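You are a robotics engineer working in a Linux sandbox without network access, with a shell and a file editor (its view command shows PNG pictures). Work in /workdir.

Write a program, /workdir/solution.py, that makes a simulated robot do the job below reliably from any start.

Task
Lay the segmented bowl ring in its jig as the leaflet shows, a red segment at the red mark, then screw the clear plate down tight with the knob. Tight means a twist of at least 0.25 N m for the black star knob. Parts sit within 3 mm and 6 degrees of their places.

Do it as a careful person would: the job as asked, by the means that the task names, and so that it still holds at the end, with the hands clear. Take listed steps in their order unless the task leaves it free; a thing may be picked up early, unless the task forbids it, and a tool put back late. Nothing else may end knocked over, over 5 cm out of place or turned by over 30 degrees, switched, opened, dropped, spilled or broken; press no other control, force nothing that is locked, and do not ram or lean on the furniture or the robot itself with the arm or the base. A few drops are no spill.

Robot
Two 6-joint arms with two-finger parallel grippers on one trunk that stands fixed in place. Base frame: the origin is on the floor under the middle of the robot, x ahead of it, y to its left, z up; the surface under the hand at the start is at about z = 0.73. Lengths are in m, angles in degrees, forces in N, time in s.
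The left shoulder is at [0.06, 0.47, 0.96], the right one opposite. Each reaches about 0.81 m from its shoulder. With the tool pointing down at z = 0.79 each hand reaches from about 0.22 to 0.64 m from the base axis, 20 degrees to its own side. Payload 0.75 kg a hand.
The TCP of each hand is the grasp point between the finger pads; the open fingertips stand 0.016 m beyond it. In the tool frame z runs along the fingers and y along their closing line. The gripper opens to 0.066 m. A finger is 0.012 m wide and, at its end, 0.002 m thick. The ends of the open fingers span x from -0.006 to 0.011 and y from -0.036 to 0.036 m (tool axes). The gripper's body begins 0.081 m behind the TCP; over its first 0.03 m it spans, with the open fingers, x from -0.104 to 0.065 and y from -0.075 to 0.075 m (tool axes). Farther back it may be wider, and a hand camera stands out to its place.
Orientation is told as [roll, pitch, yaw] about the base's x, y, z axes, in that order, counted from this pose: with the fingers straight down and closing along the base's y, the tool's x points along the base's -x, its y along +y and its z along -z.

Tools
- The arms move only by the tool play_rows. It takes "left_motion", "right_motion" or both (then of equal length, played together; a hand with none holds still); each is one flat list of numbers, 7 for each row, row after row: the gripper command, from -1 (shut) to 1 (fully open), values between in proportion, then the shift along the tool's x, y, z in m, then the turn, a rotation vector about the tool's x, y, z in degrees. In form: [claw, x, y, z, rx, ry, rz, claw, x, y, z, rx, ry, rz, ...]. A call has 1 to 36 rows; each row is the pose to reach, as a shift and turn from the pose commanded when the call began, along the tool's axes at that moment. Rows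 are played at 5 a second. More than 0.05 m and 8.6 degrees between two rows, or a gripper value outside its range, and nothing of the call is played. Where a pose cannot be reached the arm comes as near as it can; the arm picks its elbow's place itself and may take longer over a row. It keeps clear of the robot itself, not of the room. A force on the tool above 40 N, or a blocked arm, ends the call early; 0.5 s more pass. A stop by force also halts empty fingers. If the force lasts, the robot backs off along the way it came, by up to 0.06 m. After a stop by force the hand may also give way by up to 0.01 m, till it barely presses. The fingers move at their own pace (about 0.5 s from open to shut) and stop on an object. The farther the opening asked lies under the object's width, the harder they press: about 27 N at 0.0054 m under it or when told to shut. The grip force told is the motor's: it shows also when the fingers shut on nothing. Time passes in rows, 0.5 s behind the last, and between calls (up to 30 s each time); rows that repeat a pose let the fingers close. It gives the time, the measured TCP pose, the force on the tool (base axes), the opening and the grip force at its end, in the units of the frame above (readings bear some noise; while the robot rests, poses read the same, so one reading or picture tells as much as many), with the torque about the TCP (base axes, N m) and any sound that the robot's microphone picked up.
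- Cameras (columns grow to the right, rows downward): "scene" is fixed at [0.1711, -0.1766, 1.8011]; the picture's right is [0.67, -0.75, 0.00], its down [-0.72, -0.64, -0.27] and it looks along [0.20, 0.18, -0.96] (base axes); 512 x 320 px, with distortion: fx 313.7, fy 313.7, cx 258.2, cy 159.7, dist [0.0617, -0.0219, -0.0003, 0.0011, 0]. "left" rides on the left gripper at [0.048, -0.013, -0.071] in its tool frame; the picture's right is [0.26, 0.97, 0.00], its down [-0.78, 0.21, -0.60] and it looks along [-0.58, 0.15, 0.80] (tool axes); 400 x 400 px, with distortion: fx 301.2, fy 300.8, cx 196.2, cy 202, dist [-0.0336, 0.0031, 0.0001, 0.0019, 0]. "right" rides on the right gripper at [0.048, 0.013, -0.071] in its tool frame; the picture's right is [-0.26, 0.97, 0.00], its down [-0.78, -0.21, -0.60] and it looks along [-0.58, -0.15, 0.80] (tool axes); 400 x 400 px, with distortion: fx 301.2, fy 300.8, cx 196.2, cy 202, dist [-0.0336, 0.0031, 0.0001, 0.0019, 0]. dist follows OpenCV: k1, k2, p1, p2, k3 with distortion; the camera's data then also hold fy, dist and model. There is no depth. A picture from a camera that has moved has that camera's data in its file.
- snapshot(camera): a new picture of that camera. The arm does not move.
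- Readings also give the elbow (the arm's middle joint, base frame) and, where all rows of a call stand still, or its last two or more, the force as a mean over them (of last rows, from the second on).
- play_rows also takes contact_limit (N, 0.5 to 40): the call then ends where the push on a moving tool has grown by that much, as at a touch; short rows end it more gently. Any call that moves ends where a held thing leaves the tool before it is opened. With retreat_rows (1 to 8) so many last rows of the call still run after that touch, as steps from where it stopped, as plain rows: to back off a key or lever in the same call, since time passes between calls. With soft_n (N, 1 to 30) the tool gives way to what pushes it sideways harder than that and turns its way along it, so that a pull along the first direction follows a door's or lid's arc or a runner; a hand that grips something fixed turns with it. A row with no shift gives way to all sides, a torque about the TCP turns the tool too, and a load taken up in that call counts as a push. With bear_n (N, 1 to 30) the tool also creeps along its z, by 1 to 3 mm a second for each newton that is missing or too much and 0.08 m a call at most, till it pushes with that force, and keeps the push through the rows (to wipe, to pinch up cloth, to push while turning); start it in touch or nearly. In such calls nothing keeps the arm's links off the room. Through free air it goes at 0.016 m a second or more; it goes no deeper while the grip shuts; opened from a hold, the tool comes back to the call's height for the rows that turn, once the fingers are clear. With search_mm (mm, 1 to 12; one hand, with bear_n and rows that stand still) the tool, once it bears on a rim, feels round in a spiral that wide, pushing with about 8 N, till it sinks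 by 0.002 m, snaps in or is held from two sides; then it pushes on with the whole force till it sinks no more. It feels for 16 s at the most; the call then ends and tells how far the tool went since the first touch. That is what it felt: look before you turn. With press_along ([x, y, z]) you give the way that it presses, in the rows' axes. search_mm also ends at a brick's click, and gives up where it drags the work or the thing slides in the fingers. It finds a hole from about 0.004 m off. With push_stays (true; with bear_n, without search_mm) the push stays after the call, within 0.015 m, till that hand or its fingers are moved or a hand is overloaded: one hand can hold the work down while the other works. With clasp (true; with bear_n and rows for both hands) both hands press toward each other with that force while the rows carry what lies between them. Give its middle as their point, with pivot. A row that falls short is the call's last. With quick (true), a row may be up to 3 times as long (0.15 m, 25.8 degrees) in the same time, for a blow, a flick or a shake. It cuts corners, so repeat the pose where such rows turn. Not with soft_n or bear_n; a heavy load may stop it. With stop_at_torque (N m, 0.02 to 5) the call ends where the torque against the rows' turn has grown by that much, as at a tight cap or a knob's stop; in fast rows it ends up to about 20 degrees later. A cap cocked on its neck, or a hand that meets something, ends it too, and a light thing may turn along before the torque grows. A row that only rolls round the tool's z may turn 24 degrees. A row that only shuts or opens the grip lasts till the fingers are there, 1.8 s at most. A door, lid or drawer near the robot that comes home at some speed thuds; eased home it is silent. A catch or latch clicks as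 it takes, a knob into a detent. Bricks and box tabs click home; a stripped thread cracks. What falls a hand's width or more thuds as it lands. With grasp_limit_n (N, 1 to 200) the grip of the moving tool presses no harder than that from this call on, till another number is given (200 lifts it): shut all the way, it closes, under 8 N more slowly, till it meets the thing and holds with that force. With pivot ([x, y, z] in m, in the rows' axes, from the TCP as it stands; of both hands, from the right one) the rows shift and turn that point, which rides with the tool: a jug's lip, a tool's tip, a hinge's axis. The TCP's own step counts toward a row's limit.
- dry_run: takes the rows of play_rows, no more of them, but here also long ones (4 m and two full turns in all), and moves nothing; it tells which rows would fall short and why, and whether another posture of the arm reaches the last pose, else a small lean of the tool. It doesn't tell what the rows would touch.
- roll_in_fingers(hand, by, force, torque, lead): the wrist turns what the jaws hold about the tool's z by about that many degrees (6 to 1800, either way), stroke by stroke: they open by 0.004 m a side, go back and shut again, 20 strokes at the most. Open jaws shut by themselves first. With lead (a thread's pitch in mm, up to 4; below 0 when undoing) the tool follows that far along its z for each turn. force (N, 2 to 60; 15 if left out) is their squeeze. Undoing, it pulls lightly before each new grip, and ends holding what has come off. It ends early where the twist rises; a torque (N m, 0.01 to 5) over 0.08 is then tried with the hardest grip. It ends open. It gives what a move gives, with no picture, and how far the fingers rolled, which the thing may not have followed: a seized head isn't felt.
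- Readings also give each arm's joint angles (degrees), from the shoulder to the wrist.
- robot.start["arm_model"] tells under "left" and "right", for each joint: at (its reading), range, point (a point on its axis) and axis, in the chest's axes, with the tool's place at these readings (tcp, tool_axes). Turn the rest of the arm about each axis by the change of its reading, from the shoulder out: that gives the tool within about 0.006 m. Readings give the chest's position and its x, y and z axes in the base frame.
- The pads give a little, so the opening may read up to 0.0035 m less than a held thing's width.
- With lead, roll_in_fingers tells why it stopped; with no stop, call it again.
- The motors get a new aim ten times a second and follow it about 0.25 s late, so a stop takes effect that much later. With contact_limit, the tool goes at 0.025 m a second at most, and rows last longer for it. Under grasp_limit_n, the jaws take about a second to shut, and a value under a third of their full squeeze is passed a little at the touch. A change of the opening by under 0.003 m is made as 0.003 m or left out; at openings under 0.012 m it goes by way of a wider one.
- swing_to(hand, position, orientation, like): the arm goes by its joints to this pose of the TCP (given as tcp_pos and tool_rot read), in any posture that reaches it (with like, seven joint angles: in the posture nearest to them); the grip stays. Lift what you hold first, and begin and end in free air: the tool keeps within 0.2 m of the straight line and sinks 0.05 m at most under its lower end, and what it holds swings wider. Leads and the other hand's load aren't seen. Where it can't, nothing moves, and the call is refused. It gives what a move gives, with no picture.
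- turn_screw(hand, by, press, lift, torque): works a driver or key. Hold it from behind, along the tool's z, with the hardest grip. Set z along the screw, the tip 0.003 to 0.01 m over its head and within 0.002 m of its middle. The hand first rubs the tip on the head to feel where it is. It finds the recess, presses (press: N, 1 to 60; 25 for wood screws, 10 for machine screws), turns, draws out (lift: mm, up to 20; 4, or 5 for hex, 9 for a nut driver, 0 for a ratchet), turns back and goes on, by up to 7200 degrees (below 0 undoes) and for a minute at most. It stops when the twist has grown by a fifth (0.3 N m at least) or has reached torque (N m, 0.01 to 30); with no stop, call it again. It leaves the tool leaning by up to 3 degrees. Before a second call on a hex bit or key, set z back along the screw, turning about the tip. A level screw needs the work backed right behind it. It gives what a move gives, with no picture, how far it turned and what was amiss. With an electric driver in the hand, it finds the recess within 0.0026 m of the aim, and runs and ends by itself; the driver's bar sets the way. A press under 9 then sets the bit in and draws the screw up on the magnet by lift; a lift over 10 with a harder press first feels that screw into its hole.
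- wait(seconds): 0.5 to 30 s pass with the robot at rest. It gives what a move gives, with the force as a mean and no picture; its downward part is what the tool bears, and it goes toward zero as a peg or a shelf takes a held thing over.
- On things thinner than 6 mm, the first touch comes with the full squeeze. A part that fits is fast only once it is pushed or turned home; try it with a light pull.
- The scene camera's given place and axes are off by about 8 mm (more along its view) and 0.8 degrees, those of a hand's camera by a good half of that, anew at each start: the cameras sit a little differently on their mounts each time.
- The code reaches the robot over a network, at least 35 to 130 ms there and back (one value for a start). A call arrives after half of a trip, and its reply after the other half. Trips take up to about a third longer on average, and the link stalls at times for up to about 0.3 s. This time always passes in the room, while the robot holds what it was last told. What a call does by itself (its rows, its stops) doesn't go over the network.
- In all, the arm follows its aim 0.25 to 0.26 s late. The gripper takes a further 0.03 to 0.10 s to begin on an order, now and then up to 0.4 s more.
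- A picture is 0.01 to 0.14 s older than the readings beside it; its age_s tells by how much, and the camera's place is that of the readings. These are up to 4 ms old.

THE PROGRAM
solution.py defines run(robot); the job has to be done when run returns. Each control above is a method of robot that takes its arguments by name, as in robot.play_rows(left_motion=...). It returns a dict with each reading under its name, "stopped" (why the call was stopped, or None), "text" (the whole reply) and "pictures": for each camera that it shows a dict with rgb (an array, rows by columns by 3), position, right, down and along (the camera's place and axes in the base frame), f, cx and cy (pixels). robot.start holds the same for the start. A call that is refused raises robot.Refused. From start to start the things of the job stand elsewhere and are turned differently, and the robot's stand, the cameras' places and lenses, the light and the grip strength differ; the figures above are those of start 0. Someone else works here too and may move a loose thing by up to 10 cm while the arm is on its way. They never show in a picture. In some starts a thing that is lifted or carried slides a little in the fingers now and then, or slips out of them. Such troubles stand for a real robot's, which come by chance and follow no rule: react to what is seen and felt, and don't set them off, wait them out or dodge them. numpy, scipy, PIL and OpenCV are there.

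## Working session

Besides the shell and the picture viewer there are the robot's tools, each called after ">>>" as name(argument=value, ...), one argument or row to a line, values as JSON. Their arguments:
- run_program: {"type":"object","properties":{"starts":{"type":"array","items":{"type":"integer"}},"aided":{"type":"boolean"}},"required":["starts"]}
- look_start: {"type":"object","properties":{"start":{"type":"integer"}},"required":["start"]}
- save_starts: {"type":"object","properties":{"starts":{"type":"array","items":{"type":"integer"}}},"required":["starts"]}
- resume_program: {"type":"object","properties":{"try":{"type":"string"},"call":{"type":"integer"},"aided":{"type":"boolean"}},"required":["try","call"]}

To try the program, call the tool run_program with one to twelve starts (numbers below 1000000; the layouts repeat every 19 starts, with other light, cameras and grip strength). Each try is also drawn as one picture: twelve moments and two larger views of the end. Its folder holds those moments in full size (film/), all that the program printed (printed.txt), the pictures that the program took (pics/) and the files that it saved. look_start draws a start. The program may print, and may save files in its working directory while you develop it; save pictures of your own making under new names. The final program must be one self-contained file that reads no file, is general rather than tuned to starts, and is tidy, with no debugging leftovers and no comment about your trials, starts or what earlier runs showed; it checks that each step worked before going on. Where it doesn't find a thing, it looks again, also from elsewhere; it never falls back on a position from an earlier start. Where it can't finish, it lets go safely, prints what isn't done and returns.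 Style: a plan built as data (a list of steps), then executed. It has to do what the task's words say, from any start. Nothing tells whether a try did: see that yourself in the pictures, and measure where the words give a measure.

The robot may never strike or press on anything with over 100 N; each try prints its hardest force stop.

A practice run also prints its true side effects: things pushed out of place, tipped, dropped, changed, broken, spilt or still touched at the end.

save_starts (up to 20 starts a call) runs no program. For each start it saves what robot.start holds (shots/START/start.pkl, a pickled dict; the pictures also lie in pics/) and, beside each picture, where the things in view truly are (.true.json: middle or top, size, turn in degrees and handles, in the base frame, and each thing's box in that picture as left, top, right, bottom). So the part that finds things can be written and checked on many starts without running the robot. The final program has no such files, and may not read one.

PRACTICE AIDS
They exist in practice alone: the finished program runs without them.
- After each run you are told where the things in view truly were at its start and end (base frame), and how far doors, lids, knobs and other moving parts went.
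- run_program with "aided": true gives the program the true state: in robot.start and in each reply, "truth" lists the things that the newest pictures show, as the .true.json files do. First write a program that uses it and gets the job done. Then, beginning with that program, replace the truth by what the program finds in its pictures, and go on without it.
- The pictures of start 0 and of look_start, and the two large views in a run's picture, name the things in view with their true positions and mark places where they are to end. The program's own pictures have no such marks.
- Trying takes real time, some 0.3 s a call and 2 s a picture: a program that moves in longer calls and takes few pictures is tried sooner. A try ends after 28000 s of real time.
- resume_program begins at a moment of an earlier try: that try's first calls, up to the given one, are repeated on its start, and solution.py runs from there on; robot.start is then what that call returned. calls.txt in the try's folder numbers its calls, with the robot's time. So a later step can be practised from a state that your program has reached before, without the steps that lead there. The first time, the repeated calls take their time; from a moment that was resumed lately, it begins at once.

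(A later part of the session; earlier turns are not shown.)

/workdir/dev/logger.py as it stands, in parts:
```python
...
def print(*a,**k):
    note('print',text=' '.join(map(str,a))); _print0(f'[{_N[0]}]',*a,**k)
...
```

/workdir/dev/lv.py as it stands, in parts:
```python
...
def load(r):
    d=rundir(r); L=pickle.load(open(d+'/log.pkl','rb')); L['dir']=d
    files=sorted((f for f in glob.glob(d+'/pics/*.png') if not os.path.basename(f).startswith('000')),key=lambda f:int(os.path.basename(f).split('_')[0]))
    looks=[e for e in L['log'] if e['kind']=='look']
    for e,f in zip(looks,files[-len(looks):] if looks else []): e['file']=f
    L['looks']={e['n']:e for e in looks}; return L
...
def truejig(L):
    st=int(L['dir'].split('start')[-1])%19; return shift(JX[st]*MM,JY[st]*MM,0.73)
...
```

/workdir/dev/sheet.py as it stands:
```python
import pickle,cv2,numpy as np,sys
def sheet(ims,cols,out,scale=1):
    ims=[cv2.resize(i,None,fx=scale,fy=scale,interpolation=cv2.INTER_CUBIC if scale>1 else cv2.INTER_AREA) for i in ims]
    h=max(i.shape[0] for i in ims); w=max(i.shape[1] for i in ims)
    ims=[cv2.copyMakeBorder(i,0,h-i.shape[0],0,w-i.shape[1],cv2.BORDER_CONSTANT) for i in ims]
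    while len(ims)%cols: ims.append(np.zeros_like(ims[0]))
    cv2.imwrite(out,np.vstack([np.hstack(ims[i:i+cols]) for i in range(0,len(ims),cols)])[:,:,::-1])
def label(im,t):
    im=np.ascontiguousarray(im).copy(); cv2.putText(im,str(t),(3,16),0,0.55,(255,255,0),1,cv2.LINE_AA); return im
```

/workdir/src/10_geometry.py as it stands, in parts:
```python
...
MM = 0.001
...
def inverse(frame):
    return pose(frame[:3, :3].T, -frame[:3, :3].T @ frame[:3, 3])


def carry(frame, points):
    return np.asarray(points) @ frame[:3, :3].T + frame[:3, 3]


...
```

>>> run_program(
  starts=[19,20,22,23,24,25,27,28],
  aided=true,
)

```text
start 19: the program ran to its end; ended at 1070 s after 474 calls; force stops 4, the hardest at 40 N; side effects: ring plate is still touched; picture: runs/024_start19/film.png
truly, at the start (base frame, m): red segment middle [0.413, 0.228, 0.741], turned -36.0 degrees; pale segment middle [0.433, -0.177, 0.741], turned 179.0 degrees; dark segment middle [0.324, 0.092, 0.741], turned 24.0 degrees; pale segment middle [0.441, -0.25, 0.741], turned -165.0 degrees; red segment middle [0.431, -0.435, 0.741], turned -10.0 degrees; pale segment middle [0.364, 0.332, 0.741], turned -176.0 degrees; dark segment middle [0.312, -0.184, 0.741], turned -118.0 degrees; pale segment middle [0.326, 0.237, 0.741], turned -116.0 degrees; red segment middle [0.394, -0.32, 0.741], turned -87.0 degrees; pale segment middle [0.484, 0.345, 0.741], turned 110.0 degrees; dark segment middle [0.512, -0.364, 0.741], turned 144.0 degrees; pale segment middle [0.336, 0.017, 0.741], turned 8.0 degrees; clear press plate middle [0.532, 0.201, 0.742], turned -93.0 degrees; black star knob middle [0.55, -0.235, 0.742], turned -43.0 degrees; timber offcut middle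 [0.7, 0.105, 1.282], turned -91.0 degrees; dark wooden button middle [0.365, 0.53, 0.749], turned -90.0 degrees
truly, at the end (base frame, m): red segment middle [0.497, 0.003, 0.756], turned 150.0 degrees; pale segment middle [0.411, -0.081, 0.756], turned -60.0 degrees; dark segment middle [0.436, 0.004, 0.756], turned -150.0 degrees; pale segment middle [0.465, -0.112, 0.756], turned 0.0 degrees; red segment middle [0.403, -0.049, 0.756], turned -90.0 degrees; dark segment middle [0.527, -0.05, 0.756], turned 90.0 degrees; pale segment middle [0.519, -0.02, 0.756], turned 120.0 degrees; red segment middle [0.496, -0.104, 0.756], turned 30.0 degrees; pale segment middle [0.412, -0.018, 0.756], turned -120.0 degrees; dark segment middle [0.434, -0.103, 0.756], turned -30.0 degrees; pale segment middle [0.518, -0.081, 0.756], turned 60.0 degrees; clear press plate middle [0.464, -0.049, 0.81], turned -26.0 degrees; black star knob middle [0.55, -0.235, 0.742], turned -43.0 degrees; ring leaflet middle [0.734, -0.05, 0.863], turned -90.0 degrees
[366] Trying again: the left arm stopped: stopped in row 7 (left hand): the force on the tool passed its limit at 40 N (the readings are from after the stop); the commanded pose is now the measured one
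[368] Trying again: the left arm stopped: stopped in row 6 (left hand): the force on the tool passed its limit at 40 N (the readings are from after the stop); the commanded pose is now the measured one
[370] Trying again: the left arm stopped: stopped in row 6 (left hand): the force on the tool passed its limit at 40 N (the readings are from after the stop); the commanded pose is now the measured one
[405] Trying again: the plate does not go onto the stud
[439] Trying again: the plate does not go onto the stud
[473] Trying again: the plate does not go onto the stud
[473] Gave up (too many tries failed). Not done: lay the plate on the ring; start the knob on the stud; screw the knob down tight
Traceback (most recent call last):
  File "solution.py", line 1613, in run
    try: _run0(_Proxy(robot))
         ~~~~~^^^^^^^^^^^^^^^
  File "solution.py", line 1526, in run
    arm.park()
    ~~~~~~~~^^
  File "solution.py", line 944, in park
    self.travel(goal) if self.in_step or self.cal.sightings else self.swing(goal)
    ~~~~~~~~~~~^^^^^^
  File "solution.py", line 935, in travel
    self.follow([*path, goal])
    ~~~~~~~~~~~^^^^^^^^^^^^^^^
  File "solution.py", line 1559, in _follow
    try: r=_follow0(s,path,*a,**k)
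           ~~~~~~~~^^^^^^^^^^^^^^^
  File "solution.py", line 883, in follow
    self.play(commands + commands[-1:], **options)
    ~~~~~~~~~^^^^^^^^^^^^^^^^^^^^^^^^^^^^^^^^^^^^^
  File "solution.py", line 874, in play
    raise Stopped(f"the {self.side} arm stopped: {stop}")
<run_path>.Stopped: the left arm stopped: stopped in row 6 (left hand): the force on the tool passed its limit at 40 N (the readings are from after the stop); the commanded pose is now the measured one

calls 474 t 1070.0 cpu 53

start 20: the program ran to its end; ended at 1478 s after 826 calls; force stops 1, the hardest at 40 N; side effects: ring plate is still touched; picture: runs/024_start20/film.png
truly, at the start (base frame, m): red segment middle [0.38, 0.241, 0.741], turned -134.0 degrees; pale segment middle [0.404, -0.244, 0.741], turned 80.0 degrees; dark segment middle [0.285, -0.012, 0.741], turned 150.0 degrees; pale segment middle [0.328, -0.231, 0.741], turned 175.0 degrees; red segment middle [0.406, -0.348, 0.741], turned 41.0 degrees; pale segment middle [0.291, 0.358, 0.741], turned 16.0 degrees; dark segment middle [0.252, -0.256, 0.741], turned -157.0 degrees; pale segment middle [0.25, 0.157, 0.741], turned -5.0 degrees; red segment middle [0.256, -0.413, 0.741], turned 157.0 degrees; pale segment middle [0.313, 0.238, 0.741], turned -138.0 degrees; dark segment middle [0.303, -0.331, 0.741], turned -88.0 degrees; pale segment middle [0.297, 0.092, 0.741], turned -165.0 degrees; clear press plate middle [0.549, 0.249, 0.742], turned 108.0 degrees; black star knob middle [0.468, -0.263, 0.742], turned 63.0 degrees; ring leaflet middle [0.634, -0.082, 0.863], turned -90.0 degrees; timber offcut middle [0.65, 0.19, 1.28], turned -94.0 degrees
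truly, at the end (base frame, m): red segment middle [0.447, 0.003, 0.756], turned 149.0 degrees; pale segment middle [0.415, -0.113, 0.756], turned 0.0 degrees; dark segment middle [0.477, -0.051, 0.756], turned 90.0 degrees; pale segment middle [0.468, -0.082, 0.756], turned 60.0 degrees; red segment middle [0.354, -0.048, 0.758], turned -92.0 degrees; pale segment middle [0.363, -0.017, 0.756], turned -121.0 degrees; dark segment middle [0.386, 0.004, 0.756], turned -151.0 degrees; pale segment middle [0.469, -0.02, 0.756], turned 120.0 degrees; red segment middle [0.446, -0.104, 0.756], turned 30.0 degrees; pale segment middle [0.417, 0.012, 0.756], turned 179.0 degrees; dark segment middle [0.385, -0.104, 0.756], turned -30.0 degrees; pale segment middle [0.361, -0.08, 0.756], turned -60.0 degrees; clear press plate middle [0.281, 0.468, 0.979], turned 0.0 degrees; black star knob middle [0.468, -0.263, 0.742], turned 63.0 degrees; dark wooden button middle [0.315, 0.53, 0.749], turned -90.0 degrees; brass cap nut middle [0.315, 0.575, 0.758], turned -90.0 degrees
[246] Trying again: the pale segment does not go into its slot
[289] Trying again: the pale segment does not go into its slot
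[332] Trying again: the pale segment does not go into its slot
[423] Trying again: the pale segment does not go into its slot
[466] Trying again: the pale segment does not go into its slot
[509] Trying again: the pale segment does not go into its slot
[552] Trying again: the pale segment does not go into its slot
[595] Trying again: the pale segment does not go into its slot
[651] Trying again: the pale segment cannot be made out between the fingers
[702] Trying again: the plate does not go onto the stud
[732] Trying again: the plate does not go onto the stud
[762] Trying again: the plate does not go onto the stud
[787] Trying again: the left arm stopped: stopped in row 6 (left hand): the force on the tool passed its limit at 40 N (the readings are from after the stop); the commanded pose is now the measured one
[801] Trying again: the fingers did not get down beside the plate part
[824] Trying again: the plate does not go onto the stud
[824] Gave up (too many tries failed). Not done: lay the plate on the ring; start the knob on the stud; screw the knob down tight
calls 826 t 1478.0 cpu 48

start 22: the program ran to its end; ended at 1210 s after 558 calls; force stops 0; side effects: ring plate is still touched; picture: runs/024_start22/film.png
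truly, at the start (base frame, m): red segment middle [0.451, 0.214, 0.741], turned 14.0 degrees; pale segment middle [0.367, -0.035, 0.741], turned -81.0 degrees; dark segment middle [0.435, 0.151, 0.741], turned -108.0 degrees; pale segment middle [0.343, -0.211, 0.741], turned 35.0 degrees; red segment middle [0.424, -0.293, 0.741], turned -10.0 degrees; pale segment middle [0.472, 0.395, 0.741], turned -52.0 degrees; dark segment middle [0.338, -0.151, 0.741], turned 24.0 degrees; pale segment middle [0.44, 0.314, 0.741], turned 109.0 degrees; red segment middle [0.319, -0.338, 0.741], turned 137.0 degrees; pale segment middle [0.625, 0.354, 0.741], turned -110.0 degrees; dark segment middle [0.517, -0.242, 0.741], turned 138.0 degrees; pale segment middle [0.344, 0.054, 0.741], turned 66.0 degrees; clear press plate middle [0.567, 0.237, 0.742], turned -90.0 degrees; black star knob middle [0.416, -0.209, 0.742], turned 105.0 degrees; dark wooden button middle [0.415, 0.58, 0.749], turned -90.0 degrees; ring leaflet middle [0.741, -0.103, 0.863], turned -100.0 degrees
truly, at the end (base frame, m): red segment middle [0.548, 0.052, 0.756], turned 149.0 degrees; pale segment middle [0.569, -0.032, 0.756], turned 60.0 degrees; dark segment middle [0.577, -0.001, 0.756], turned 89.0 degrees; pale segment middle [0.515, -0.062, 0.756], turned 0.0 degrees; red segment middle [0.453, 0.0, 0.756], turned -90.0 degrees; pale segment middle [0.462, 0.031, 0.756], turned -120.0 degrees; dark segment middle [0.484, -0.054, 0.756], turned -30.0 degrees; pale segment middle [0.516, 0.062, 0.756], turned 179.0 degrees; red segment middle [0.546, -0.054, 0.756], turned 30.0 degrees; pale segment middle [0.462, -0.031, 0.756], turned -60.0 degrees; dark segment middle [0.485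, 0.054, 0.756], turned -150.0 degrees; pale segment middle [0.569, 0.029, 0.756], turned 119.0 degrees; clear press plate middle [0.28, 0.464, 0.978], turned 178.0 degrees; black star knob middle [0.416, -0.209, 0.742], turned 105.0 degrees; dark wooden button middle [0.415, 0.58, 0.749], turned -90.0 degrees; brass cap nut middle [0.415, 0.625, 0.758], turned -90.0 degrees
[211] Trying again: the pale segment does not go into its slot
[254] Trying again: the pale segment does not go into its slot
[461] Trying again: the plate cannot be brought to the stud as it is held
[477] Trying again: the plate cannot be brought to the stud as it is held
[493] Trying again: the plate cannot be brought to the stud as it is held
[524] Trying again: the plate does not go onto the stud
[540] Trying again: the plate cannot be brought to the stud as it is held
[556] Trying again: the plate cannot be brought to the stud as it is held
[556] Gave up (too many tries failed). Not done: lay the plate on the ring; start the knob on the stud; screw the knob down tight
calls 558 t 1209.7 cpu 48

start 23: the program ran to its end; ended at 1232 s after 564 calls; force stops 0; side effects: none; picture: runs/024_start23/film.png
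truly, at the start (base frame, m): red segment middle [0.412, 0.199, 0.741], turned 46.0 degrees; pale segment middle [0.412, -0.2, 0.741], turned 26.0 degrees; dark segment middle [0.352, 0.093, 0.741], turned -112.0 degrees; pale segment middle [0.372, -0.278, 0.741], turned 167.0 degrees; red segment middle [0.408, -0.403, 0.741], turned -119.0 degrees; pale segment middle [0.335, 0.248, 0.741], turned -155.0 degrees; dark segment middle [0.305, -0.166, 0.741], turned -27.0 degrees; pale segment middle [0.303, 0.173, 0.741], turned 139.0 degrees; red segment middle [0.339, -0.415, 0.741], turned -81.0 degrees; pale segment middle [0.404, 0.314, 0.741], turned 34.0 degrees; dark segment middle [0.435, -0.283, 0.741], turned 79.0 degrees; pale segment middle [0.425, 0.103, 0.741], turned 78.0 degrees; clear press plate middle [0.543, 0.198, 0.742], turned -90.0 degrees; black star knob middle [0.558, -0.276, 0.742], turned 175.0 degrees
truly, at the end (base frame, m): red segment middle [0.496, 0.004, 0.756], turned 150.0 degrees; pale segment middle [0.466, -0.112, 0.756], turned 0.0 degrees; dark segment middle [0.435, 0.004, 0.756], turned -150.0 degrees; pale segment middle [0.519, -0.081, 0.756], turned 60.0 degrees; red segment middle [0.403, -0.049, 0.756], turned -90.0 degrees; pale segment middle [0.411, -0.08, 0.756], turned -60.0 degrees; dark segment middle [0.434, -0.103, 0.756], turned -30.0 degrees; pale segment middle [0.412, -0.018, 0.756], turned -120.0 degrees; red segment middle [0.497, -0.104, 0.756], turned 30.0 degrees; pale segment middle [0.465, 0.012, 0.756], turned 180.0 degrees; dark segment middle [0.527, -0.05, 0.756], turned 90.0 degrees; pale segment middle [0.519, -0.019, 0.756], turned 120.0 degrees; clear press plate middle [0.465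, -0.049, 0.779], turned -26.0 degrees; black star knob middle [0.466, -0.049, 0.803], turned 134.0 degrees; dark wooden button middle [0.365, 0.53, 0.749], turned -90.0 degrees; brass cap nut middle [0.365, 0.575, 0.758], turned -90.0 degrees
[343] Trying again: the right arm stopped: stopped in row 6 (right hand): the held thing left the tool; the commanded pose is now the measured one
[345] LOST knob
[561] twist 0.57 at 31 [ 2.87 -1.46 66.1 ] 61.0 0.0372
calls 564 t 1231.9 cpu 38

start 24: the program ran to its end; ended at 1855 s after 748 calls; force stops 0; side effects: none; picture: runs/024_start24/film.png
truly, at the start (base frame, m): red segment middle [0.415, 0.152, 0.741], turned -111.0 degrees; pale segment middle [0.245, -0.08, 0.741], turned 64.0 degrees; dark segment middle [0.339, 0.081, 0.741], turned 64.0 degrees; pale segment middle [0.29, -0.219, 0.741], turned -108.0 degrees; red segment middle [0.457, -0.272, 0.741], turned -166.0 degrees; pale segment middle [0.262, 0.277, 0.741], turned -65.0 degrees; dark segment middle [0.301, -0.322, 0.741], turned -48.0 degrees; pale segment middle [0.253, 0.209, 0.741], turned -108.0 degrees; red segment middle [0.3, -0.449, 0.741], turned -137.0 degrees; pale segment middle [0.491, 0.196, 0.741], turned -15.0 degrees; dark segment middle [0.387, -0.243, 0.741], turned 77.0 degrees; pale segment middle [0.292, 0.003, 0.741], turned -84.0 degrees; clear press plate middle [0.634, 0.223, 0.742], turned -26.0 degrees; black star knob middle [0.455, -0.208, 0.742], turned 5.0 degrees; ring leaflet middle [0.645, -0.115, 0.863], turned -87.0 degrees; timber offcut middle [0.65, 0.105, 1.282], turned -91.0 degrees
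truly, at the end (base frame, m): red segment middle [0.446, 0.004, 0.756], turned 150.0 degrees; pale segment middle [0.469, -0.019, 0.756], turned 120.0 degrees; dark segment middle [0.385, 0.004, 0.756], turned -150.0 degrees; pale segment middle [0.469, -0.08, 0.756], turned 60.0 degrees; red segment middle [0.353, -0.05, 0.756], turned -90.0 degrees; pale segment middle [0.415, -0.112, 0.756], turned 0.0 degrees; dark segment middle [0.384, -0.104, 0.756], turned -30.0 degrees; pale segment middle [0.362, -0.018, 0.756], turned -120.0 degrees; red segment middle [0.447, -0.103, 0.756], turned 30.0 degrees; pale segment middle [0.416, 0.012, 0.756], turned 180.0 degrees; dark segment middle [0.477, -0.049, 0.756], turned 90.0 degrees; pale segment middle [0.362, -0.081, 0.756], turned -60.0 degrees; clear press plate middle [0.416, -0.049, 0.779], turned -46.0 degrees; black star knob middle [0.415, -0.051, 0.803], turned -4.0 degrees; dark wooden button middle [0.315, 0.53, 0.749], turned -90.0 degrees; brass cap nut middle [0.315, 0.575, 0.758], turned -90.0 degrees
[62] Trying again: the red part was not where it had been
[405] Trying again: no loose plate part was found
[485] Trying again: no loose plate part was found
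[745] twist 0.47 at 35 [ 1.51 -0.43 64.54] 61.0 0.0374
calls 748 t 1855.3 cpu 123

start 25: the program ran to its end; ended at 833 s after 366 calls; force stops 0; side effects: none; picture: runs/024_start25/film.png
truly, at the start (base frame, m): red segment middle [0.462, 0.092, 0.741], turned -91.0 degrees; pale segment middle [0.467, -0.222, 0.741], turned 71.0 degrees; dark segment middle [0.335, -0.12, 0.741], turned -143.0 degrees; pale segment middle [0.384, -0.315, 0.741], turned -143.0 degrees; red segment middle [0.572, -0.477, 0.741], turned -153.0 degrees; pale segment middle [0.412, 0.169, 0.741], turned 23.0 degrees; dark segment middle [0.337, -0.241, 0.741], turned -10.0 degrees; pale segment middle [0.338, 0.136, 0.741], turned 45.0 degrees; red segment middle [0.415, -0.441, 0.741], turned -97.0 degrees; pale segment middle [0.449, 0.255, 0.741], turned -102.0 degrees; dark segment middle [0.359, -0.405, 0.741], turned -153.0 degrees; pale segment middle [0.406, 0.061, 0.741], turned -42.0 degrees; clear press plate middle [0.599, 0.173, 0.742], turned -143.0 degrees; black star knob middle [0.537, -0.271, 0.742], turned 91.0 degrees; hardwood dowel middle [0.75, -0.253, 1.272], turned -90.0 degrees; hardwood dowel middle [0.755, -0.177, 1.274], turned -90.0 degrees
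truly, at the end (base frame, m): red segment middle [0.547, -0.046, 0.756], turned 150.0 degrees; pale segment middle [0.569, -0.13, 0.756], turned 60.0 degrees; dark segment middle [0.483, -0.153, 0.756], turned -30.0 degrees; pale segment middle [0.569, -0.069, 0.756], turned 120.0 degrees; red segment middle [0.453, -0.099, 0.756], turned -90.0 degrees; pale segment middle [0.462, -0.068, 0.756], turned -120.0 degrees; dark segment middle [0.577, -0.1, 0.756], turned 90.0 degrees; pale segment middle [0.515, -0.162, 0.756], turned 0.0 degrees; red segment middle [0.546, -0.154, 0.756], turned 30.0 degrees; pale segment middle [0.461, -0.13, 0.756], turned -60.0 degrees; dark segment middle [0.486, -0.046, 0.756], turned -150.0 degrees; pale segment middle [0.516, -0.038, 0.756], turned 180.0 degrees; clear press plate middle [0.599, 0.173, 0.742], turned -143.0 degrees; black star knob middle [0.537, -0.271, 0.742], turned 91.0 degrees; dark wooden button middle [0.415, 0.48, 0.749], turned -90.0 degrees; brass cap nut middle [0.415, 0.525, 0.758], turned -90.0 degrees
[364] Trying again: no plate part can be grasped
[365] Trying again: no plate part can be grasped
[365] Trying again: no plate part can be grasped
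[365] Trying again: no plate part can be grasped
[365] Trying again: no plate part can be grasped
[365] Trying again: no plate part can be grasped
[365] Gave up (too many tries failed). Not done: lay the plate on the ring; start the knob on the stud; screw the knob down tight
calls 366 t 833.2 cpu 42

start 27: the program ran to its end; ended at 1412 s after 629 calls; force stops 0; side effects: none; picture: runs/024_start27/film.png
truly, at the start (base frame, m): red segment middle [0.43, 0.334, 0.741], turned -146.0 degrees; pale segment middle [0.333, -0.1, 0.741], turned 45.0 degrees; dark segment middle [0.276, 0.102, 0.741], turned -88.0 degrees; pale segment middle [0.32, -0.17, 0.741], turned 11.0 degrees; red segment middle [0.459, -0.178, 0.741], turned 8.0 degrees; pale segment middle [0.3, 0.463, 0.741], turned -53.0 degrees; dark segment middle [0.289, -0.025, 0.741], turned 123.0 degrees; pale segment middle [0.328, 0.353, 0.741], turned 85.0 degrees; red segment middle [0.301, -0.253, 0.741], turned 145.0 degrees; pale segment middle [0.342, 0.292, 0.741], turned 75.0 degrees; dark segment middle [0.451, -0.104, 0.741], turned 161.0 degrees; pale segment middle [0.392, 0.18, 0.741], turned -40.0 degrees; clear press plate middle [0.568, 0.318, 0.742], turned -98.0 degrees; black star knob middle [0.517, -0.137, 0.742], turned -86.0 degrees; ring leaflet middle [0.687, -0.012, 0.863], turned -88.0 degrees; dark wooden button middle [0.365, 0.63, 0.749], turned -90.0 degrees
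truly, at the end (base frame, m): red segment middle [0.403, 0.052, 0.756], turned -90.0 degrees; pale segment middle [0.466, -0.012, 0.756], turned 0.0 degrees; dark segment middle [0.434, -0.004, 0.756], turned -30.0 degrees; pale segment middle [0.519, 0.019, 0.756], turned 60.0 degrees; red segment middle [0.497, 0.103, 0.756], turned 149.0 degrees; pale segment middle [0.466, 0.112, 0.756], turned 180.0 degrees; dark segment middle [0.527, 0.049, 0.756], turned 90.0 degrees; pale segment middle [0.519, 0.08, 0.756], turned 120.0 degrees; red segment middle [0.497, -0.004, 0.756], turned 30.0 degrees; pale segment middle [0.412, 0.082, 0.756], turned -119.0 degrees; dark segment middle [0.435, 0.104, 0.756], turned -150.0 degrees; pale segment middle [0.412, 0.019, 0.756], turned -60.0 degrees; clear press plate middle [0.466, 0.05, 0.779], turned 122.0 degrees; black star knob middle [0.466, 0.051, 0.803], turned 140.0 degrees; fittings block middle [0.365, 0.7, 0.74], turned -90.0 degrees; pale cross head middle [0.515, 0.645, 0.753], turned -12.0 degrees
[626] twist 0.45 at 70 [ 1.24 -1.52 56.47] 61.0 0.0371
calls 629 t 1411.5 cpu 53

start 28: the program ran to its end; ended at 826 s after 374 calls; force stops 0; side effects: none; picture: runs/024_start28/film.png
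truly, at the start (base frame, m): red segment middle [0.365, 0.115, 0.741], turned 153.0 degrees; pale segment middle [0.312, -0.185, 0.741], turned -22.0 degrees; dark segment middle [0.311, -0.061, 0.741], turned 13.0 degrees; pale segment middle [0.374, -0.321, 0.741], turned -108.0 degrees; red segment middle [0.377, -0.507, 0.741], turned -53.0 degrees; pale segment middle [0.276, 0.124, 0.741], turned 17.0 degrees; dark segment middle [0.296, -0.33, 0.741], turned 97.0 degrees; pale segment middle [0.377, -0.005, 0.741], turned -1.0 degrees; red segment middle [0.478, -0.461, 0.741], turned 88.0 degrees; pale segment middle [0.374, 0.285, 0.741], turned 121.0 degrees; dark segment middle [0.424, -0.276, 0.741], turned -81.0 degrees; pale segment middle [0.355, 0.049, 0.741], turned -83.0 degrees; clear press plate middle [0.537, 0.1, 0.742], turned -90.0 degrees; black star knob middle [0.569, -0.346, 0.742], turned -99.0 degrees; ring leaflet middle [0.73, -0.072, 0.863], turned -90.0 degrees; brass cap nut middle [0.365, 0.475, 0.758], turned -90.0 degrees
truly, at the end (base frame, m): red segment middle [0.497, -0.097, 0.756], turned 149.0 degrees; pale segment middle [0.519, -0.181, 0.756], turned 60.0 degrees; dark segment middle [0.434, -0.204, 0.756], turned -31.0 degrees; pale segment middle [0.519, -0.119, 0.756], turned 120.0 degrees; red segment middle [0.497, -0.203, 0.756], turned 30.0 degrees; pale segment middle [0.412, -0.117, 0.756], turned -122.0 degrees; dark segment middle [0.436, -0.096, 0.756], turned -151.0 degrees; pale segment middle [0.467, -0.088, 0.756], turned 179.0 degrees; red segment middle [0.403, -0.148, 0.756], turned -92.0 degrees; pale segment middle [0.411, -0.181, 0.756], turned -60.0 degrees; dark segment middle [0.527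, -0.15, 0.756], turned 90.0 degrees; pale segment middle [0.466, -0.212, 0.756], turned 0.0 degrees; clear press plate middle [0.537, 0.1, 0.742], turned -90.0 degrees; black star knob middle [0.569, -0.346, 0.742], turned -99.0 degrees; brass cap nut middle [0.365, 0.475, 0.758], turned -90.0 degrees; brass ferrule middle [0.365, 0.522, 0.757], turned -90.0 degrees
[345] Trying again: the pale segment does not go into its slot
[372] Trying again: no plate part can be grasped
[373] Trying again: no plate part can be grasped
[373] Trying again: no plate part can be grasped
[373] Trying again: no plate part can be grasped
[373] Trying again: no plate part can be grasped
[373] Trying again: no plate part can be grasped
[373] Gave up (too many tries failed). Not done: lay the plate on the ring; start the knob on the stud; screw the knob down tight
calls 374 t 826.0 cpu 50
```

```bash
cd /workdir && python3 dev/lv.py 024_start19 345 406 | cut -c1-190 | sed 's/<attempt<run *//'
```

```text
345 r rise<let_go<lay<attempt                at [-52.8 -31.6  62.2] miss [-0.  -0.1  0.1  0.2 -0.4  1.1] 
347 r LOOK lay<run open 54.8
347   fit jig_edges sight_jig<lay71 1.00 d [ 0.1  0.  -0.1  0.  -0.1 -0.6]
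347   fit jig_edges sight_jig<lay71 1.00 d [ 0.  -0.  -0.   0.   0.1 -0.4]
347   fit segment_edges lay<run 26 1.00 d [-0.1 -0.  -0.2 -0.2 -0.1  0.5]
347 PRINT    seated 26 1.0 [-0.04 -0.11 -0.19 -0.   -0.18  0.46]
348 r travel<park<pick<fetch                 at [-188.8 -414.   246.3] miss [-0.1 -0.5 -0.2 -0.3 -0.5  1.9] 
349 l travel<pick<fetch<lay_plate            at [ 66.6 252.4  55.1] miss [-0.1 -0.  -0.4 -0.7 -0.8  0. ] 
350 l LOOK pick<fetch<lay_plate<attempt open 65.8
351 l glide<pick<fetch<lay_plate             at [ 65.3 251.7  39.9] miss [ 0.   0.1 -0.3 -0.9  0.3  0.1] 
352 l glide<pick<fetch<lay_plate             at [ 66.8 250.9  29.1] miss [-0.1 -0.1 -0.2  0.6 -0.5  0.4] 
353 l glide<pick<fetch<lay_plate             at [ 67.1 251.2  10.3] miss [-0.1 -0.3 -0.2  0.9 -0.2  0.6] 
355 l rise<pick<fetch<lay_plate              at [ 67.5 251.6  33.6] miss [ 0.3  0.6 -0.2 -1.   0.6 -8. ] 
356 l LOOK pick<fetch<lay_plate<attempt open 36.6
356   fit plate_edges check_hold<pick<fetch<lay 81 0.88 d [ 0.   0.1  0.  -1.   0.1  1.1]
358 l travel<onto_stud<lay_plate<attempt     at [ -1.4   1.  102.1] miss [ 0.6  0.4 -0.3 -2.1  1.3 -6.6] 
359 l glide<onto_stud<lay_plate<attempt      at [-0.4 -0.8 99.5] miss [ 0.2  0.3 -0.1 -1.1 -0.5 -1.1] 
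360 l LOOK onto_stud<lay_plateopen 36.6
360   fit plate_edges check_hold<onto_stud<lay_ 72 0.78 d [-0.   0.  -0.  -0.1  0.   0.1]
360   fit jig_edges sight_jig<onto_stud<lay_p 138 0.88 d [0.1 0.  0.  0.3 0.1 0.3]
360   fit jig_edges sight_jig<onto_stud<lay_p 138 0.96 d [0.  0.  0.  0.2 0.1 0.3]
361 l glide<onto_stud<lay_plate<attempt      at [-0.8  0.3 93.2] miss [ 0.2  0.4  0.1 -1.5  0.6 -0.7] 
362 l LOOK onto_stud<lay_plateopen 36.6
362   fit plate_edges check_hold<onto_stud<lay_ 72 0.78 d [-0.  0. -0.  0.  0.  0.]
362   fit jig_edges sight_jig<onto_stud<lay_p 124 0.95 d [ 0.1  0.  -0.   0.1  0.3  0.4]
362   fit jig_edges sight_jig<onto_stud<lay_p 126 0.96 d [0.  0.  0.  0.  0.3 0.4]
363 l glide<onto_stud<lay_plate<attempt      at [-1.2  1.1 87.8] miss [ 0.2  0.4  0.1 -2.   1.1 -2.4] 
364 l glide<onto_stud<lay_plate<attempt      at [ 0.2  0.  85.5] miss [ 0.1  0.2 -0.  -0.6  0.  -1.7] 
364 PRINT over [-0.78  0.34  2.03]
365 l glide<onto_stud<lay_plate<attempt      at [-0.6 -0.9 80.5] miss [-0.2 -0.1 -0.1 -1.4 -0.9  4.4] 
366 l glide<onto_stud<lay_plate<attempt      at [ 1.  -2.5 77.4] miss [-1.  -0.9 -0.1  0.3 -2.5 29.5] exc
366 PRINT Trying again: the left arm stopped: stopped in row 7 (left hand): the force on the tool passed its limit at 40 N (the readings are from after the stop); the commanded pose is now t
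368 l rise<recoverat [-2.6 -0.3 77.1] miss [  1.9   1.8  -0.2  -3.7   2.2 -40.2] exc
368 PRINT Trying again: the left arm stopped: stopped in row 6 (left hand): the force on the tool passed its limit at 40 N (the readings are from after the stop); the commanded pose is now t
370 l rise<recoverat [-3.4  0.4 77.3] miss [  1.8   1.1  -0.4  -0.8   0.7 -39.9] exc
370 PRINT Trying again: the left arm stopped: stopped in row 6 (left hand): the force on the tool passed its limit at 40 N (the readings are from after the stop); the commanded pose is now t
372 l rise<recoverat [ -3.8   2.1 102.6] miss [  1.3   0.6   0.2  -0.4   1.8 -14.6] 
373 CALL swing_to None
376 l travel<put_down<recover<attempt        at [ -2.2 204.4  50.2] miss [-0.2  0.1  0.4  1.2  0.9  0.7] 
377 l LOOK put_down<recoveropen 36.4
377   fit plate_edges check_hold<put_down<recov 83 0.90 d [-0.  -0.1 -0.  -0.3 -0.   1.2]
378 l glide<put_down<recover<attempt         at [ -3.8 203.9  24.1] miss [-0.2 -0.1 -0.2 -0.2  0.1  1.4] 
379 l glide<put_down<recover<attempt         at [ -3.8 203.1  14.5] miss [-0.3 -0.3 -0.3 -0.1 -0.6  2.9] 
381 l rise<let_go<put_down<recover           at [ -3.3 203.2  51.8] miss [-0.1 -0.  -0.1  0.4 -0.2 -0.4] 
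382 l travel<pick<fetch<lay_plate            at [ -4.1 203.5  55.5] miss [ 0.1 -0.  -0.2 -0.1 -0.5  0.5] 
383 l LOOK pick<fetch<lay_plate<attempt open 66.0
384 l glide<pick<fetch<lay_plate             at [ -1.1 202.4  41.4] miss [-0.2 -0.4  0.1 -0.3 -1.1  2.1] 
385 l glide<pick<fetch<lay_plate             at [ -0.6 203.1  28.6] miss [-0.2 -0.2  0.1  0.2 -0.4  0.3] 
386 l glide<pick<fetch<lay_plate             at [  0.7 202.3  10.6] miss [-0.1 -0.3 -0.2  1.4 -1.1  1.3] 
388 l rise<pick<fetch<lay_plate              at [ -0.5 202.4  38.7] miss [ 0.2  0.4 -0.3 -1.5  0.6 -3.8] 
389 l LOOK pick<fetch<lay_plate<attempt open 36.4
389   fit plate_edges check_hold<pick<fetch<lay 78 0.85 d [ 0.   0.3  0.  -0.9  0.1 -0.2]
392 l travel<onto_stud<lay_plate<attempt     at [  3.1  -0.4 104.6] miss [ 0.8 -0.   0.2  0.3  1.1 -4.1] 
393 l glide<onto_stud<lay_plate<attempt      at [  3.1  -1.2 102.3] miss [ 0.2 -0.3  0.1  0.2  0.3  1.5] 
394 l LOOK onto_stud<lay_plateopen 36.4
394   fit plate_edges check_hold<onto_stud<lay_ 72 0.78 d [-0.   0.  -0.  -0.   0.   0.1]
394   fit jig_edges sight_jig<onto_stud<lay_p 145 0.94 d [-0.1  0.1  0.1  0.4  0.4  0.5]
394   fit jig_edges sight_jig<onto_stud<lay_p 144 0.93 d [0.  0.  0.  0.3 0.4 0.4]
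395 l glide<onto_stud<lay_plate<attempt      at [ 1.7 -0.6 90.7] miss [ 0.1  0.2  0.3 -1.1  0.8 -3.1] 
396 l LOOK onto_stud<lay_plateopen 36.4
396   fit plate_edges check_hold<onto_stud<lay_ 72 0.78 d [-0.  0. -0. -0.  0.  0.]
396   fit jig_edges sight_jig<onto_stud<lay_p 116 0.92 d [ 0.1  0.  -0.   0.3  0.1  0.2]
396   fit jig_edges sight_jig<onto_stud<lay_p 116 0.97 d [0.  0.  0.  0.2 0.2 0.2]
397 l glide<onto_stud<lay_plate<attempt      at [ 2.6 -1.6 90.3] miss [-0.1  0.1  0.4 -0.4 -0.3  0.3] 
398 l glide<onto_stud<lay_plate<attempt      at [ 3.3 -1.2 87.8] miss [-0.3 -0.   0.4  0.3  0.1  0.8] 
398 PRINT over [-0.02  0.49  4.4 ]
399 l glide<onto_stud<lay_plate<attempt      at [ 4.9 -3.4 82.4] miss [-0.5 -0.5 -0.2  1.9 -2.1  6.4] 
400 l glide<onto_stud<lay_plate<attempt      at [ 11.  -10.3  82.4] miss [-2.4 -2.4 -0.2  8.  -9.  34.7] 
401 l LOOK onto_stud<lay_plateopen 36.4
401   fit plate_edges check_hold<onto_stud<lay_ 79 0.86 d [-0.  -0.2 -0.   0.1 -0.   0.1]
401   fit jig_edges sight_jig<onto_stud<lay_p 116 0.96 d [-0.   0.5 -0.1  0.6  0.2  0.3]
401   fit jig_edges sight_jig<onto_stud<lay_p 107 0.96 d [0.  0.  0.  0.2 0.3 0.5]
401 PRINT in [10.04 -7.72 33.82] [11.17 -8.93 34.01]
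402 l glide<onto_stud<lay_plate<attempt      at [ 4.1 -2.  81.6] miss [-0.4 -0.3  0.1  1.1 -0.7  5.6] 
403 l LOOK onto_stud<lay_plateopen 36.4
403   fit plate_edges check_hold<onto_stud<lay_ 80 0.87 d [-0.  -0.1 -0.  -0.   0.  -0. ]
403   fit jig_edges sight_jig<onto_stud<lay_p 104 0.87 d [ 0.1  0.   0.  -0.   0.2 -0.2]
403   fit jig_edges sight_jig<onto_stud<lay_p 105 0.90 d [ 0.   0.   0.  -0.   0.3 -0.2]
403 PRINT in [ 3.73  0.49 33.04] [ 4.63 -0.31 33.72]
404 l glide<onto_stud<lay_plate<attempt      at [ 5.5 -1.3 81.6] miss [-0.4 -0.3  0.3  2.5  0.   5.6] 
405 l LOOK onto_stud<lay_plateopen 36.4
405   fit plate_edges check_hold<onto_stud<lay_ 81 0.88 d [-0.  -0.1 -0.  -0.   0.  -0. ]
405   fit jig_edges sight_jig<onto_stud<lay_p 102 0.94 d [ 0.1  0.1 -0.   0.3  0.2 -0.1]
405   fit jig_edges sight_jig<onto_stud<lay_p 102 0.90 d [ 0.   0.   0.   0.2  0.2 -0. ]
405 PRINT in [ 5.1   1.21 33.24] [ 5.81  0.47 33.77]
405 PRINT Trying again: the plate does not go onto the stud
```

View /workdir/runs/024_start19/film.png

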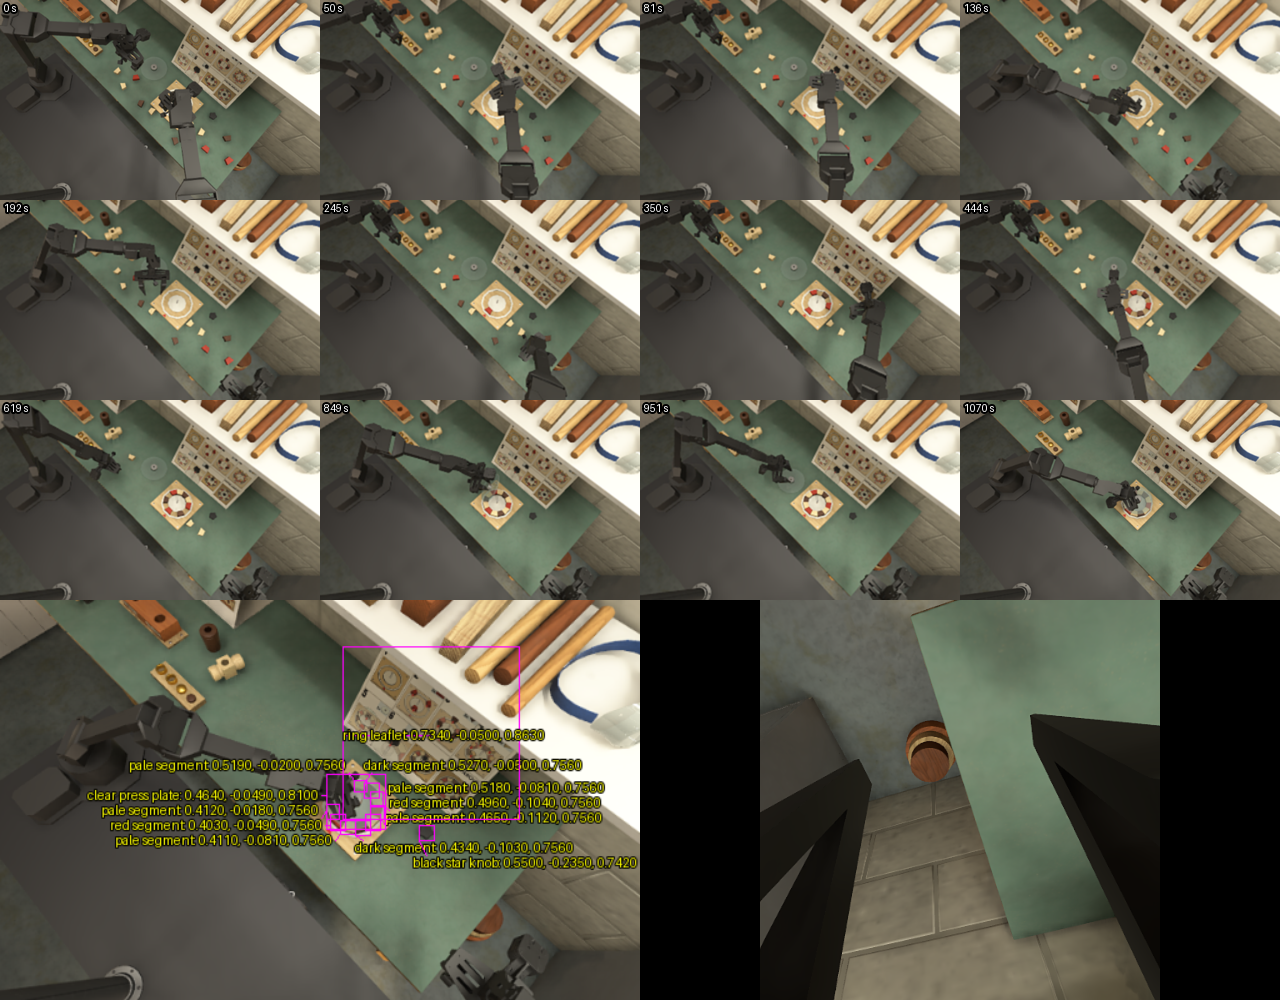

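```bash
cd /workdir/dev && cat > t13.py <<'E'
# plate/knob truth vs estimate at the onto_stud looks
from lv import *
for r in sys.argv[1:]:
    L=load(r); J=truejig(L); print(r)
    prints={e['n']:e['text'] for e in L['log'] if e['kind']=='print'}
    for n,e in L['looks'].items():
        if 'onto_stud' not in e['who']: continue
        kind=[k for k,f,s in e['things'] if s=='held'][0]
        t=[t for t in e['truth'] if kind in t['name']]
        fs=[f for f in L['log'] if f['kind']=='fit' and f['n']==n]
        hold=[f for f in fs if f['body']!='jig_edges'][-1]; jig=[f for f in fs if f['body']=='jig_edges'][-1]
        P=inverse(jig['frame'])@jig['vframe']@inverse(hold['vframe'])@hold['frame']
        c=carry(P,[0,0,0.012])/MM; tilt=np.degrees(P[:2,2])
        lean=np.degrees(np.arccos(-e['tool'][2,2]))
        print(n,e['arm'][0],kind,'lean %.0f est'%lean,c,'tilt',tilt,'true',(np.array(t[0]['centre'])-J[:3,3])/MM if t else None,t[0].get('tilt') if t else '', 'up' if not t else [ (k,v) for k,v in t[0].items() if k not in('name','centre','tilt','box','size','yaw')][:2])
E
python3 t13.py 024_start19 024_start20 024_start22 024_start23 024_start27| cut -c1-200
```

```text
024_start19
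360 l plate lean 32 est [  1.3   0.1 100.3] tilt [-1.5  2.3] true [  1.   0. 101.] 3 [('foot_top_z', [0.814, 0.847])]
362 l plate lean 32 est [ 1.2  1.3 94. ] tilt [-1.3  1.9] true [ 1.  2. 94.] 2 [('foot_top_z', [0.808, 0.84])]
394 l plate lean 33 est [  3.    1.  102.7] tilt [-2.1  2.3] true [  3.   1. 103.] 3 [('foot_top_z', [0.817, 0.85])]
396 l plate lean 32 est [ 1.5  1.4 91.7] tilt [-1.4  2. ] true [ 2.  2. 92.] 2 [('foot_top_z', [0.806, 0.838])]
401 l plate lean 33 est [10.6 -8.4 83. ] tilt [-2.5  2.3] true [10. -8. 83.] 1 [('foot_top_z', [0.8, 0.827])]
403 l plate lean 32 est [ 4.4  0.  82.7] tilt [-1.1  1.6] true [ 4.  0. 83.] 2 [('foot_top_z', [0.798, 0.829])]
405 l plate lean 32 est [ 5.6  0.8 82.8] tilt [-1.   1.6] true [ 5.  1. 83.] 2 [('foot_top_z', [0.798, 0.829])]
428 l plate lean 32 est [ 2.7  1.5 99.3] tilt [-1.7  2.2] true [  3.   2. 100.] 2 [('foot_top_z', [0.814, 0.846])]
430 l plate lean 31 est [ 2.4  2.3 92.2] tilt [-1.4  1.7] true [ 2.  3. 92.] 2 [('foot_top_z', [0.808, 0.837])]
435 l plate lean 33 est [10.3 -7.7 83. ] tilt [-2.5  2.4] true [10. -7. 83.] 1 [('foot_top_z', [0.799, 0.827])]
437 l plate lean 31 est [ 4.1 -1.3 82.7] tilt [-1.1  1.7] true [ 4. -1. 83.] 2 [('foot_top_z', [0.797, 0.829])]
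439 l plate lean 31 est [ 1.3 -1.1 77.5] tilt [-0.6  1.3] true [ 1. -1. 78.] 3 [('foot_top_z', [0.791, 0.825])]
462 l plate lean 32 est [ 3.   1.5 99.2] tilt [-1.7  2.1] true [ 3.  2. 99.] 2 [('foot_top_z', [0.814, 0.845])]
464 l plate lean 32 est [ 2.   2.1 91.3] tilt [-1.6  1.7] true [ 2.  2. 92.] 2 [('foot_top_z', [0.807, 0.837])]
469 l plate lean 33 est [10.1 -6.5 83. ] tilt [-2.6  2.2] true [10. -6. 83.] 1 [('foot_top_z', [0.8, 0.827])]
471 l plate lean 31 est [ 2.2 -1.2 81.9] tilt [-0.9  1.5] true [ 2. -1. 82.] 3 [('foot_top_z', [0.796, 0.828])]
473 l plate lean 31 est [ 1.4 -0.5 77.2] tilt [-0.6  0.9] true [ 1.  0. 77.] 3 [('foot_top_z', [0.791, 0.824])]
024_start20
691 l plate lean 17 est [ 0.  -2.2 99.6] tilt [-1.3  2.5] true [-0. -2. 99.] 3 [('foot_top_z', [0.812, 0.846])]
693 l plate lean 17 est [ 0.4 -2.2 97.8] tilt [-1.3  2.5] true [ 1. -2. 97.] 3 [('foot_top_z', [0.81, 0.844])]
698 l plate lean 18 est [ 9.1 -4.9 79.6] tilt [3.3 0.2] true [ 6. -3. 80.] 24 [('foot_top_z', [0.763, 0.857])]
700 l plate lean 17 est [ 4.8 -2.6 77.3] tilt [3.8 0. ] true [ 3. -1. 77.] 20 [('foot_top_z', [0.766, 0.849])]
702 l plate lean 16 est [ 1.2 -0.3 71.7] tilt [ 4.3 -0.4] true [ 1.  0. 72.] 8 [('foot_top_z', [0.779, 0.825])]
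721 l plate lean 17 est [-0.5 -0.1 97.6] tilt [-1.1  2.3] true [-0.  0. 97.] 2 [('foot_top_z', [0.812, 0.843])]
723 l plate lean 17 est [ 0.2 -0.5 91.8] tilt [-1.1  2.1] true [-0.  0. 91.] 2 [('foot_top_z', [0.806, 0.837])]
728 l plate lean 19 est [  9.2 -10.5  81.9] tilt [3.1 0.5] true [  8. -10.  82.] 14 [('foot_top_z', [0.78, 0.843])]
730 l plate lean 17 est [ 3.3 -2.8 80. ] tilt [ 4.9 -1.1] true [ 2. -2. 80.] 16 [('foot_top_z', [0.776, 0.843])]
732 l plate lean 17 est [ 3.5 -2.8 78.1] tilt [ 5.  -1.2] true [ 2. -2. 78.] 16 [('foot_top_z', [0.775, 0.841])]
751 l plate lean 17 est [-0.8 -0.6 98.8] tilt [-1.2  2.2] true [-1. -1. 98.] 2 [('foot_top_z', [0.813, 0.844])]
753 l plate lean 17 est [-0.7 -0.3 92.9] tilt [-0.9  1.9] true [-0.  0. 93.] 2 [('foot_top_z', [0.807, 0.838])]
758 l plate lean 18 est [ 8.8 -5.9 79.3] tilt [2.2 0.7] true [ 6. -4. 80.] 25 [('foot_top_z', [0.767, 0.853])]
760 l plate lean 17 est [ 6.  -4.  80.9] tilt [ 3.7 -0.3] true [ 4. -2. 81.] 25 [('foot_top_z', [0.767, 0.855])]
762 l plate lean 17 est [ 5.6 -2.9 78.9] tilt [4.1 0. ] true [ 4. -2. 79.] 23 [('foot_top_z', [0.767, 0.851])]
781 l plate lean 17 est [-0.8  0.4 99.1] tilt [-1.2  2.2] true [-1.  0. 99.] 2 [('foot_top_z', [0.813, 0.844])]
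783 l plate lean 17 est [-0.1 -0.  91. ] tilt [-1.   1.9] true [-0.  0. 91.] 2 [('foot_top_z', [0.805, 0.836])]
813 l plate lean 17 est [  1.4  -0.6 100.4] tilt [-1.4  2.6] true [  2.  -1. 100.] 2 [('foot_top_z', [0.814, 0.846])]
815 l plate lean 17 est [ 0.3 -1.1 92.5] tilt [-1.1  2.2] true [ 1. -1. 92.] 2 [('foot_top_z', [0.807, 0.838])]
820 l plate lean 18 est [ 9.  -5.9 79.5] tilt [2.1 1. ] true [ 7. -4. 80.] 25 [('foot_top_z', [0.766, 0.854])]
822 l plate lean 18 est [ 5.7 -3.6 79.7] tilt [2.7 1.2] true [ 3. -2. 80.] 24 [('foot_top_z', [0.767, 0.853])]
824 l plate lean 18 est [ 5.2 -3.2 83.4] tilt [3.  0.8] true [ 3. -1. 84.] 24 [('foot_top_z', [0.771, 0.857])]
024_start22
513 l plate lean 28 est [  1.2  -0.9 103. ] tilt [-1.8  2.8] true [  2.  -1. 103.] 3 [('foot_top_z', [0.815, 0.851])]
515 l plate lean 27 est [ 0.3  0.8 91.3] tilt [-1.5  1.7] true [ 1.  1. 91.] 2 [('foot_top_z', [0.806, 0.837])]
520 l plate lean 28 est [ 8.  -3.7 78.8] tilt [-1.1  1.2] true [ 6. -3. 80.] 25 [('foot_top_z', [0.766, 0.853])]
522 l plate lean 27 est [ 6.1 -2.4 79.9] tilt [1.2 1. ] true [ 3. -1. 80.] 22 [('foot_top_z', [0.769, 0.851])]
524 l plate lean 26 est [ 3.3 -1.4 75.1] tilt [2.7 0.3] true [ 2. -1. 76.] 16 [('foot_top_z', [0.771, 0.84])]
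024_start23
317 l plate lean 32 est [-0.5  3.5 97.6] tilt [-1.2  2. ] true [ 0.  4. 98.] 3 [('foot_top_z', [0.811, 0.845])]
319 l plate lean 32 est [-0.9  2.  92.7] tilt [-0.8  2.1] true [-1.  2. 93.] 3 [('foot_top_z', [0.806, 0.84])]
324 l plate lean 31 est [-1.1  0.5 50.6] tilt [-0.2  0.2] true [ 0.  1. 51.] 0 [('foot_top_z', [0.769, 0.794])]
369 r knob lean 1 est [  0.4  -0.4 100.6] tilt [-0.9 -0.7] true [  1.  -1. 102.] 1 [('foot_top_z', [0.82, 0.845])]
371 r knob lean 0 est [-0.2 -1.  93.6] tilt [-0.4 -0.3] true [ 1. -1. 95.] 0 [('foot_top_z', [0.813, 0.838])]
375 r knob lean 0 est [-0.2  0.8 78.9] tilt [0.2 0.3] true [ 1.  0. 80.] 0 [('foot_top_z', [0.798, 0.822])]
024_start27
392 l plate lean 2 est [  1.7  -0.4 100.7] tilt [-1.1  0.9] true [  1.   0. 101.] 2 [('foot_top_z', [0.815, 0.847])]
394 l plate lean 2 est [ 1.3 -0.  94. ] tilt [-0.6  0.5] true [ 1.  0. 94.] 2 [('foot_top_z', [0.809, 0.839])]
399 l plate lean 1 est [ 0.8 -0.4 49. ] tilt [ 0.  -0.2] true [ 0.  0. 49.] 0 [('foot_top_z', [0.767, 0.792])]
428 l knob lean 1 est [-0.8  0.4 97.3] tilt [-0.6  0.7] true [-1.  0. 99.] 0 [('foot_top_z', [0.817, 0.841])]
430 l knob lean 0 est [ 0.2 -0.5 94.1] tilt [-0.5  0.6] true [ 0.  0. 96.] 0 [('foot_top_z', [0.814, 0.838])]
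434 l knob lean 1 est [ 0.2  0.5 78.8] tilt [0.1 0. ] true [ 0.  1. 80.] 0 [('foot_top_z', [0.798, 0.822])]
```

```bash
cd /workdir && python3 dev/lv.py 024_start19 -p 360,362,396,401,403,405 -s 1.2 -c 3
```

```text
[360, 362, 396, 401, 403, 405]
```

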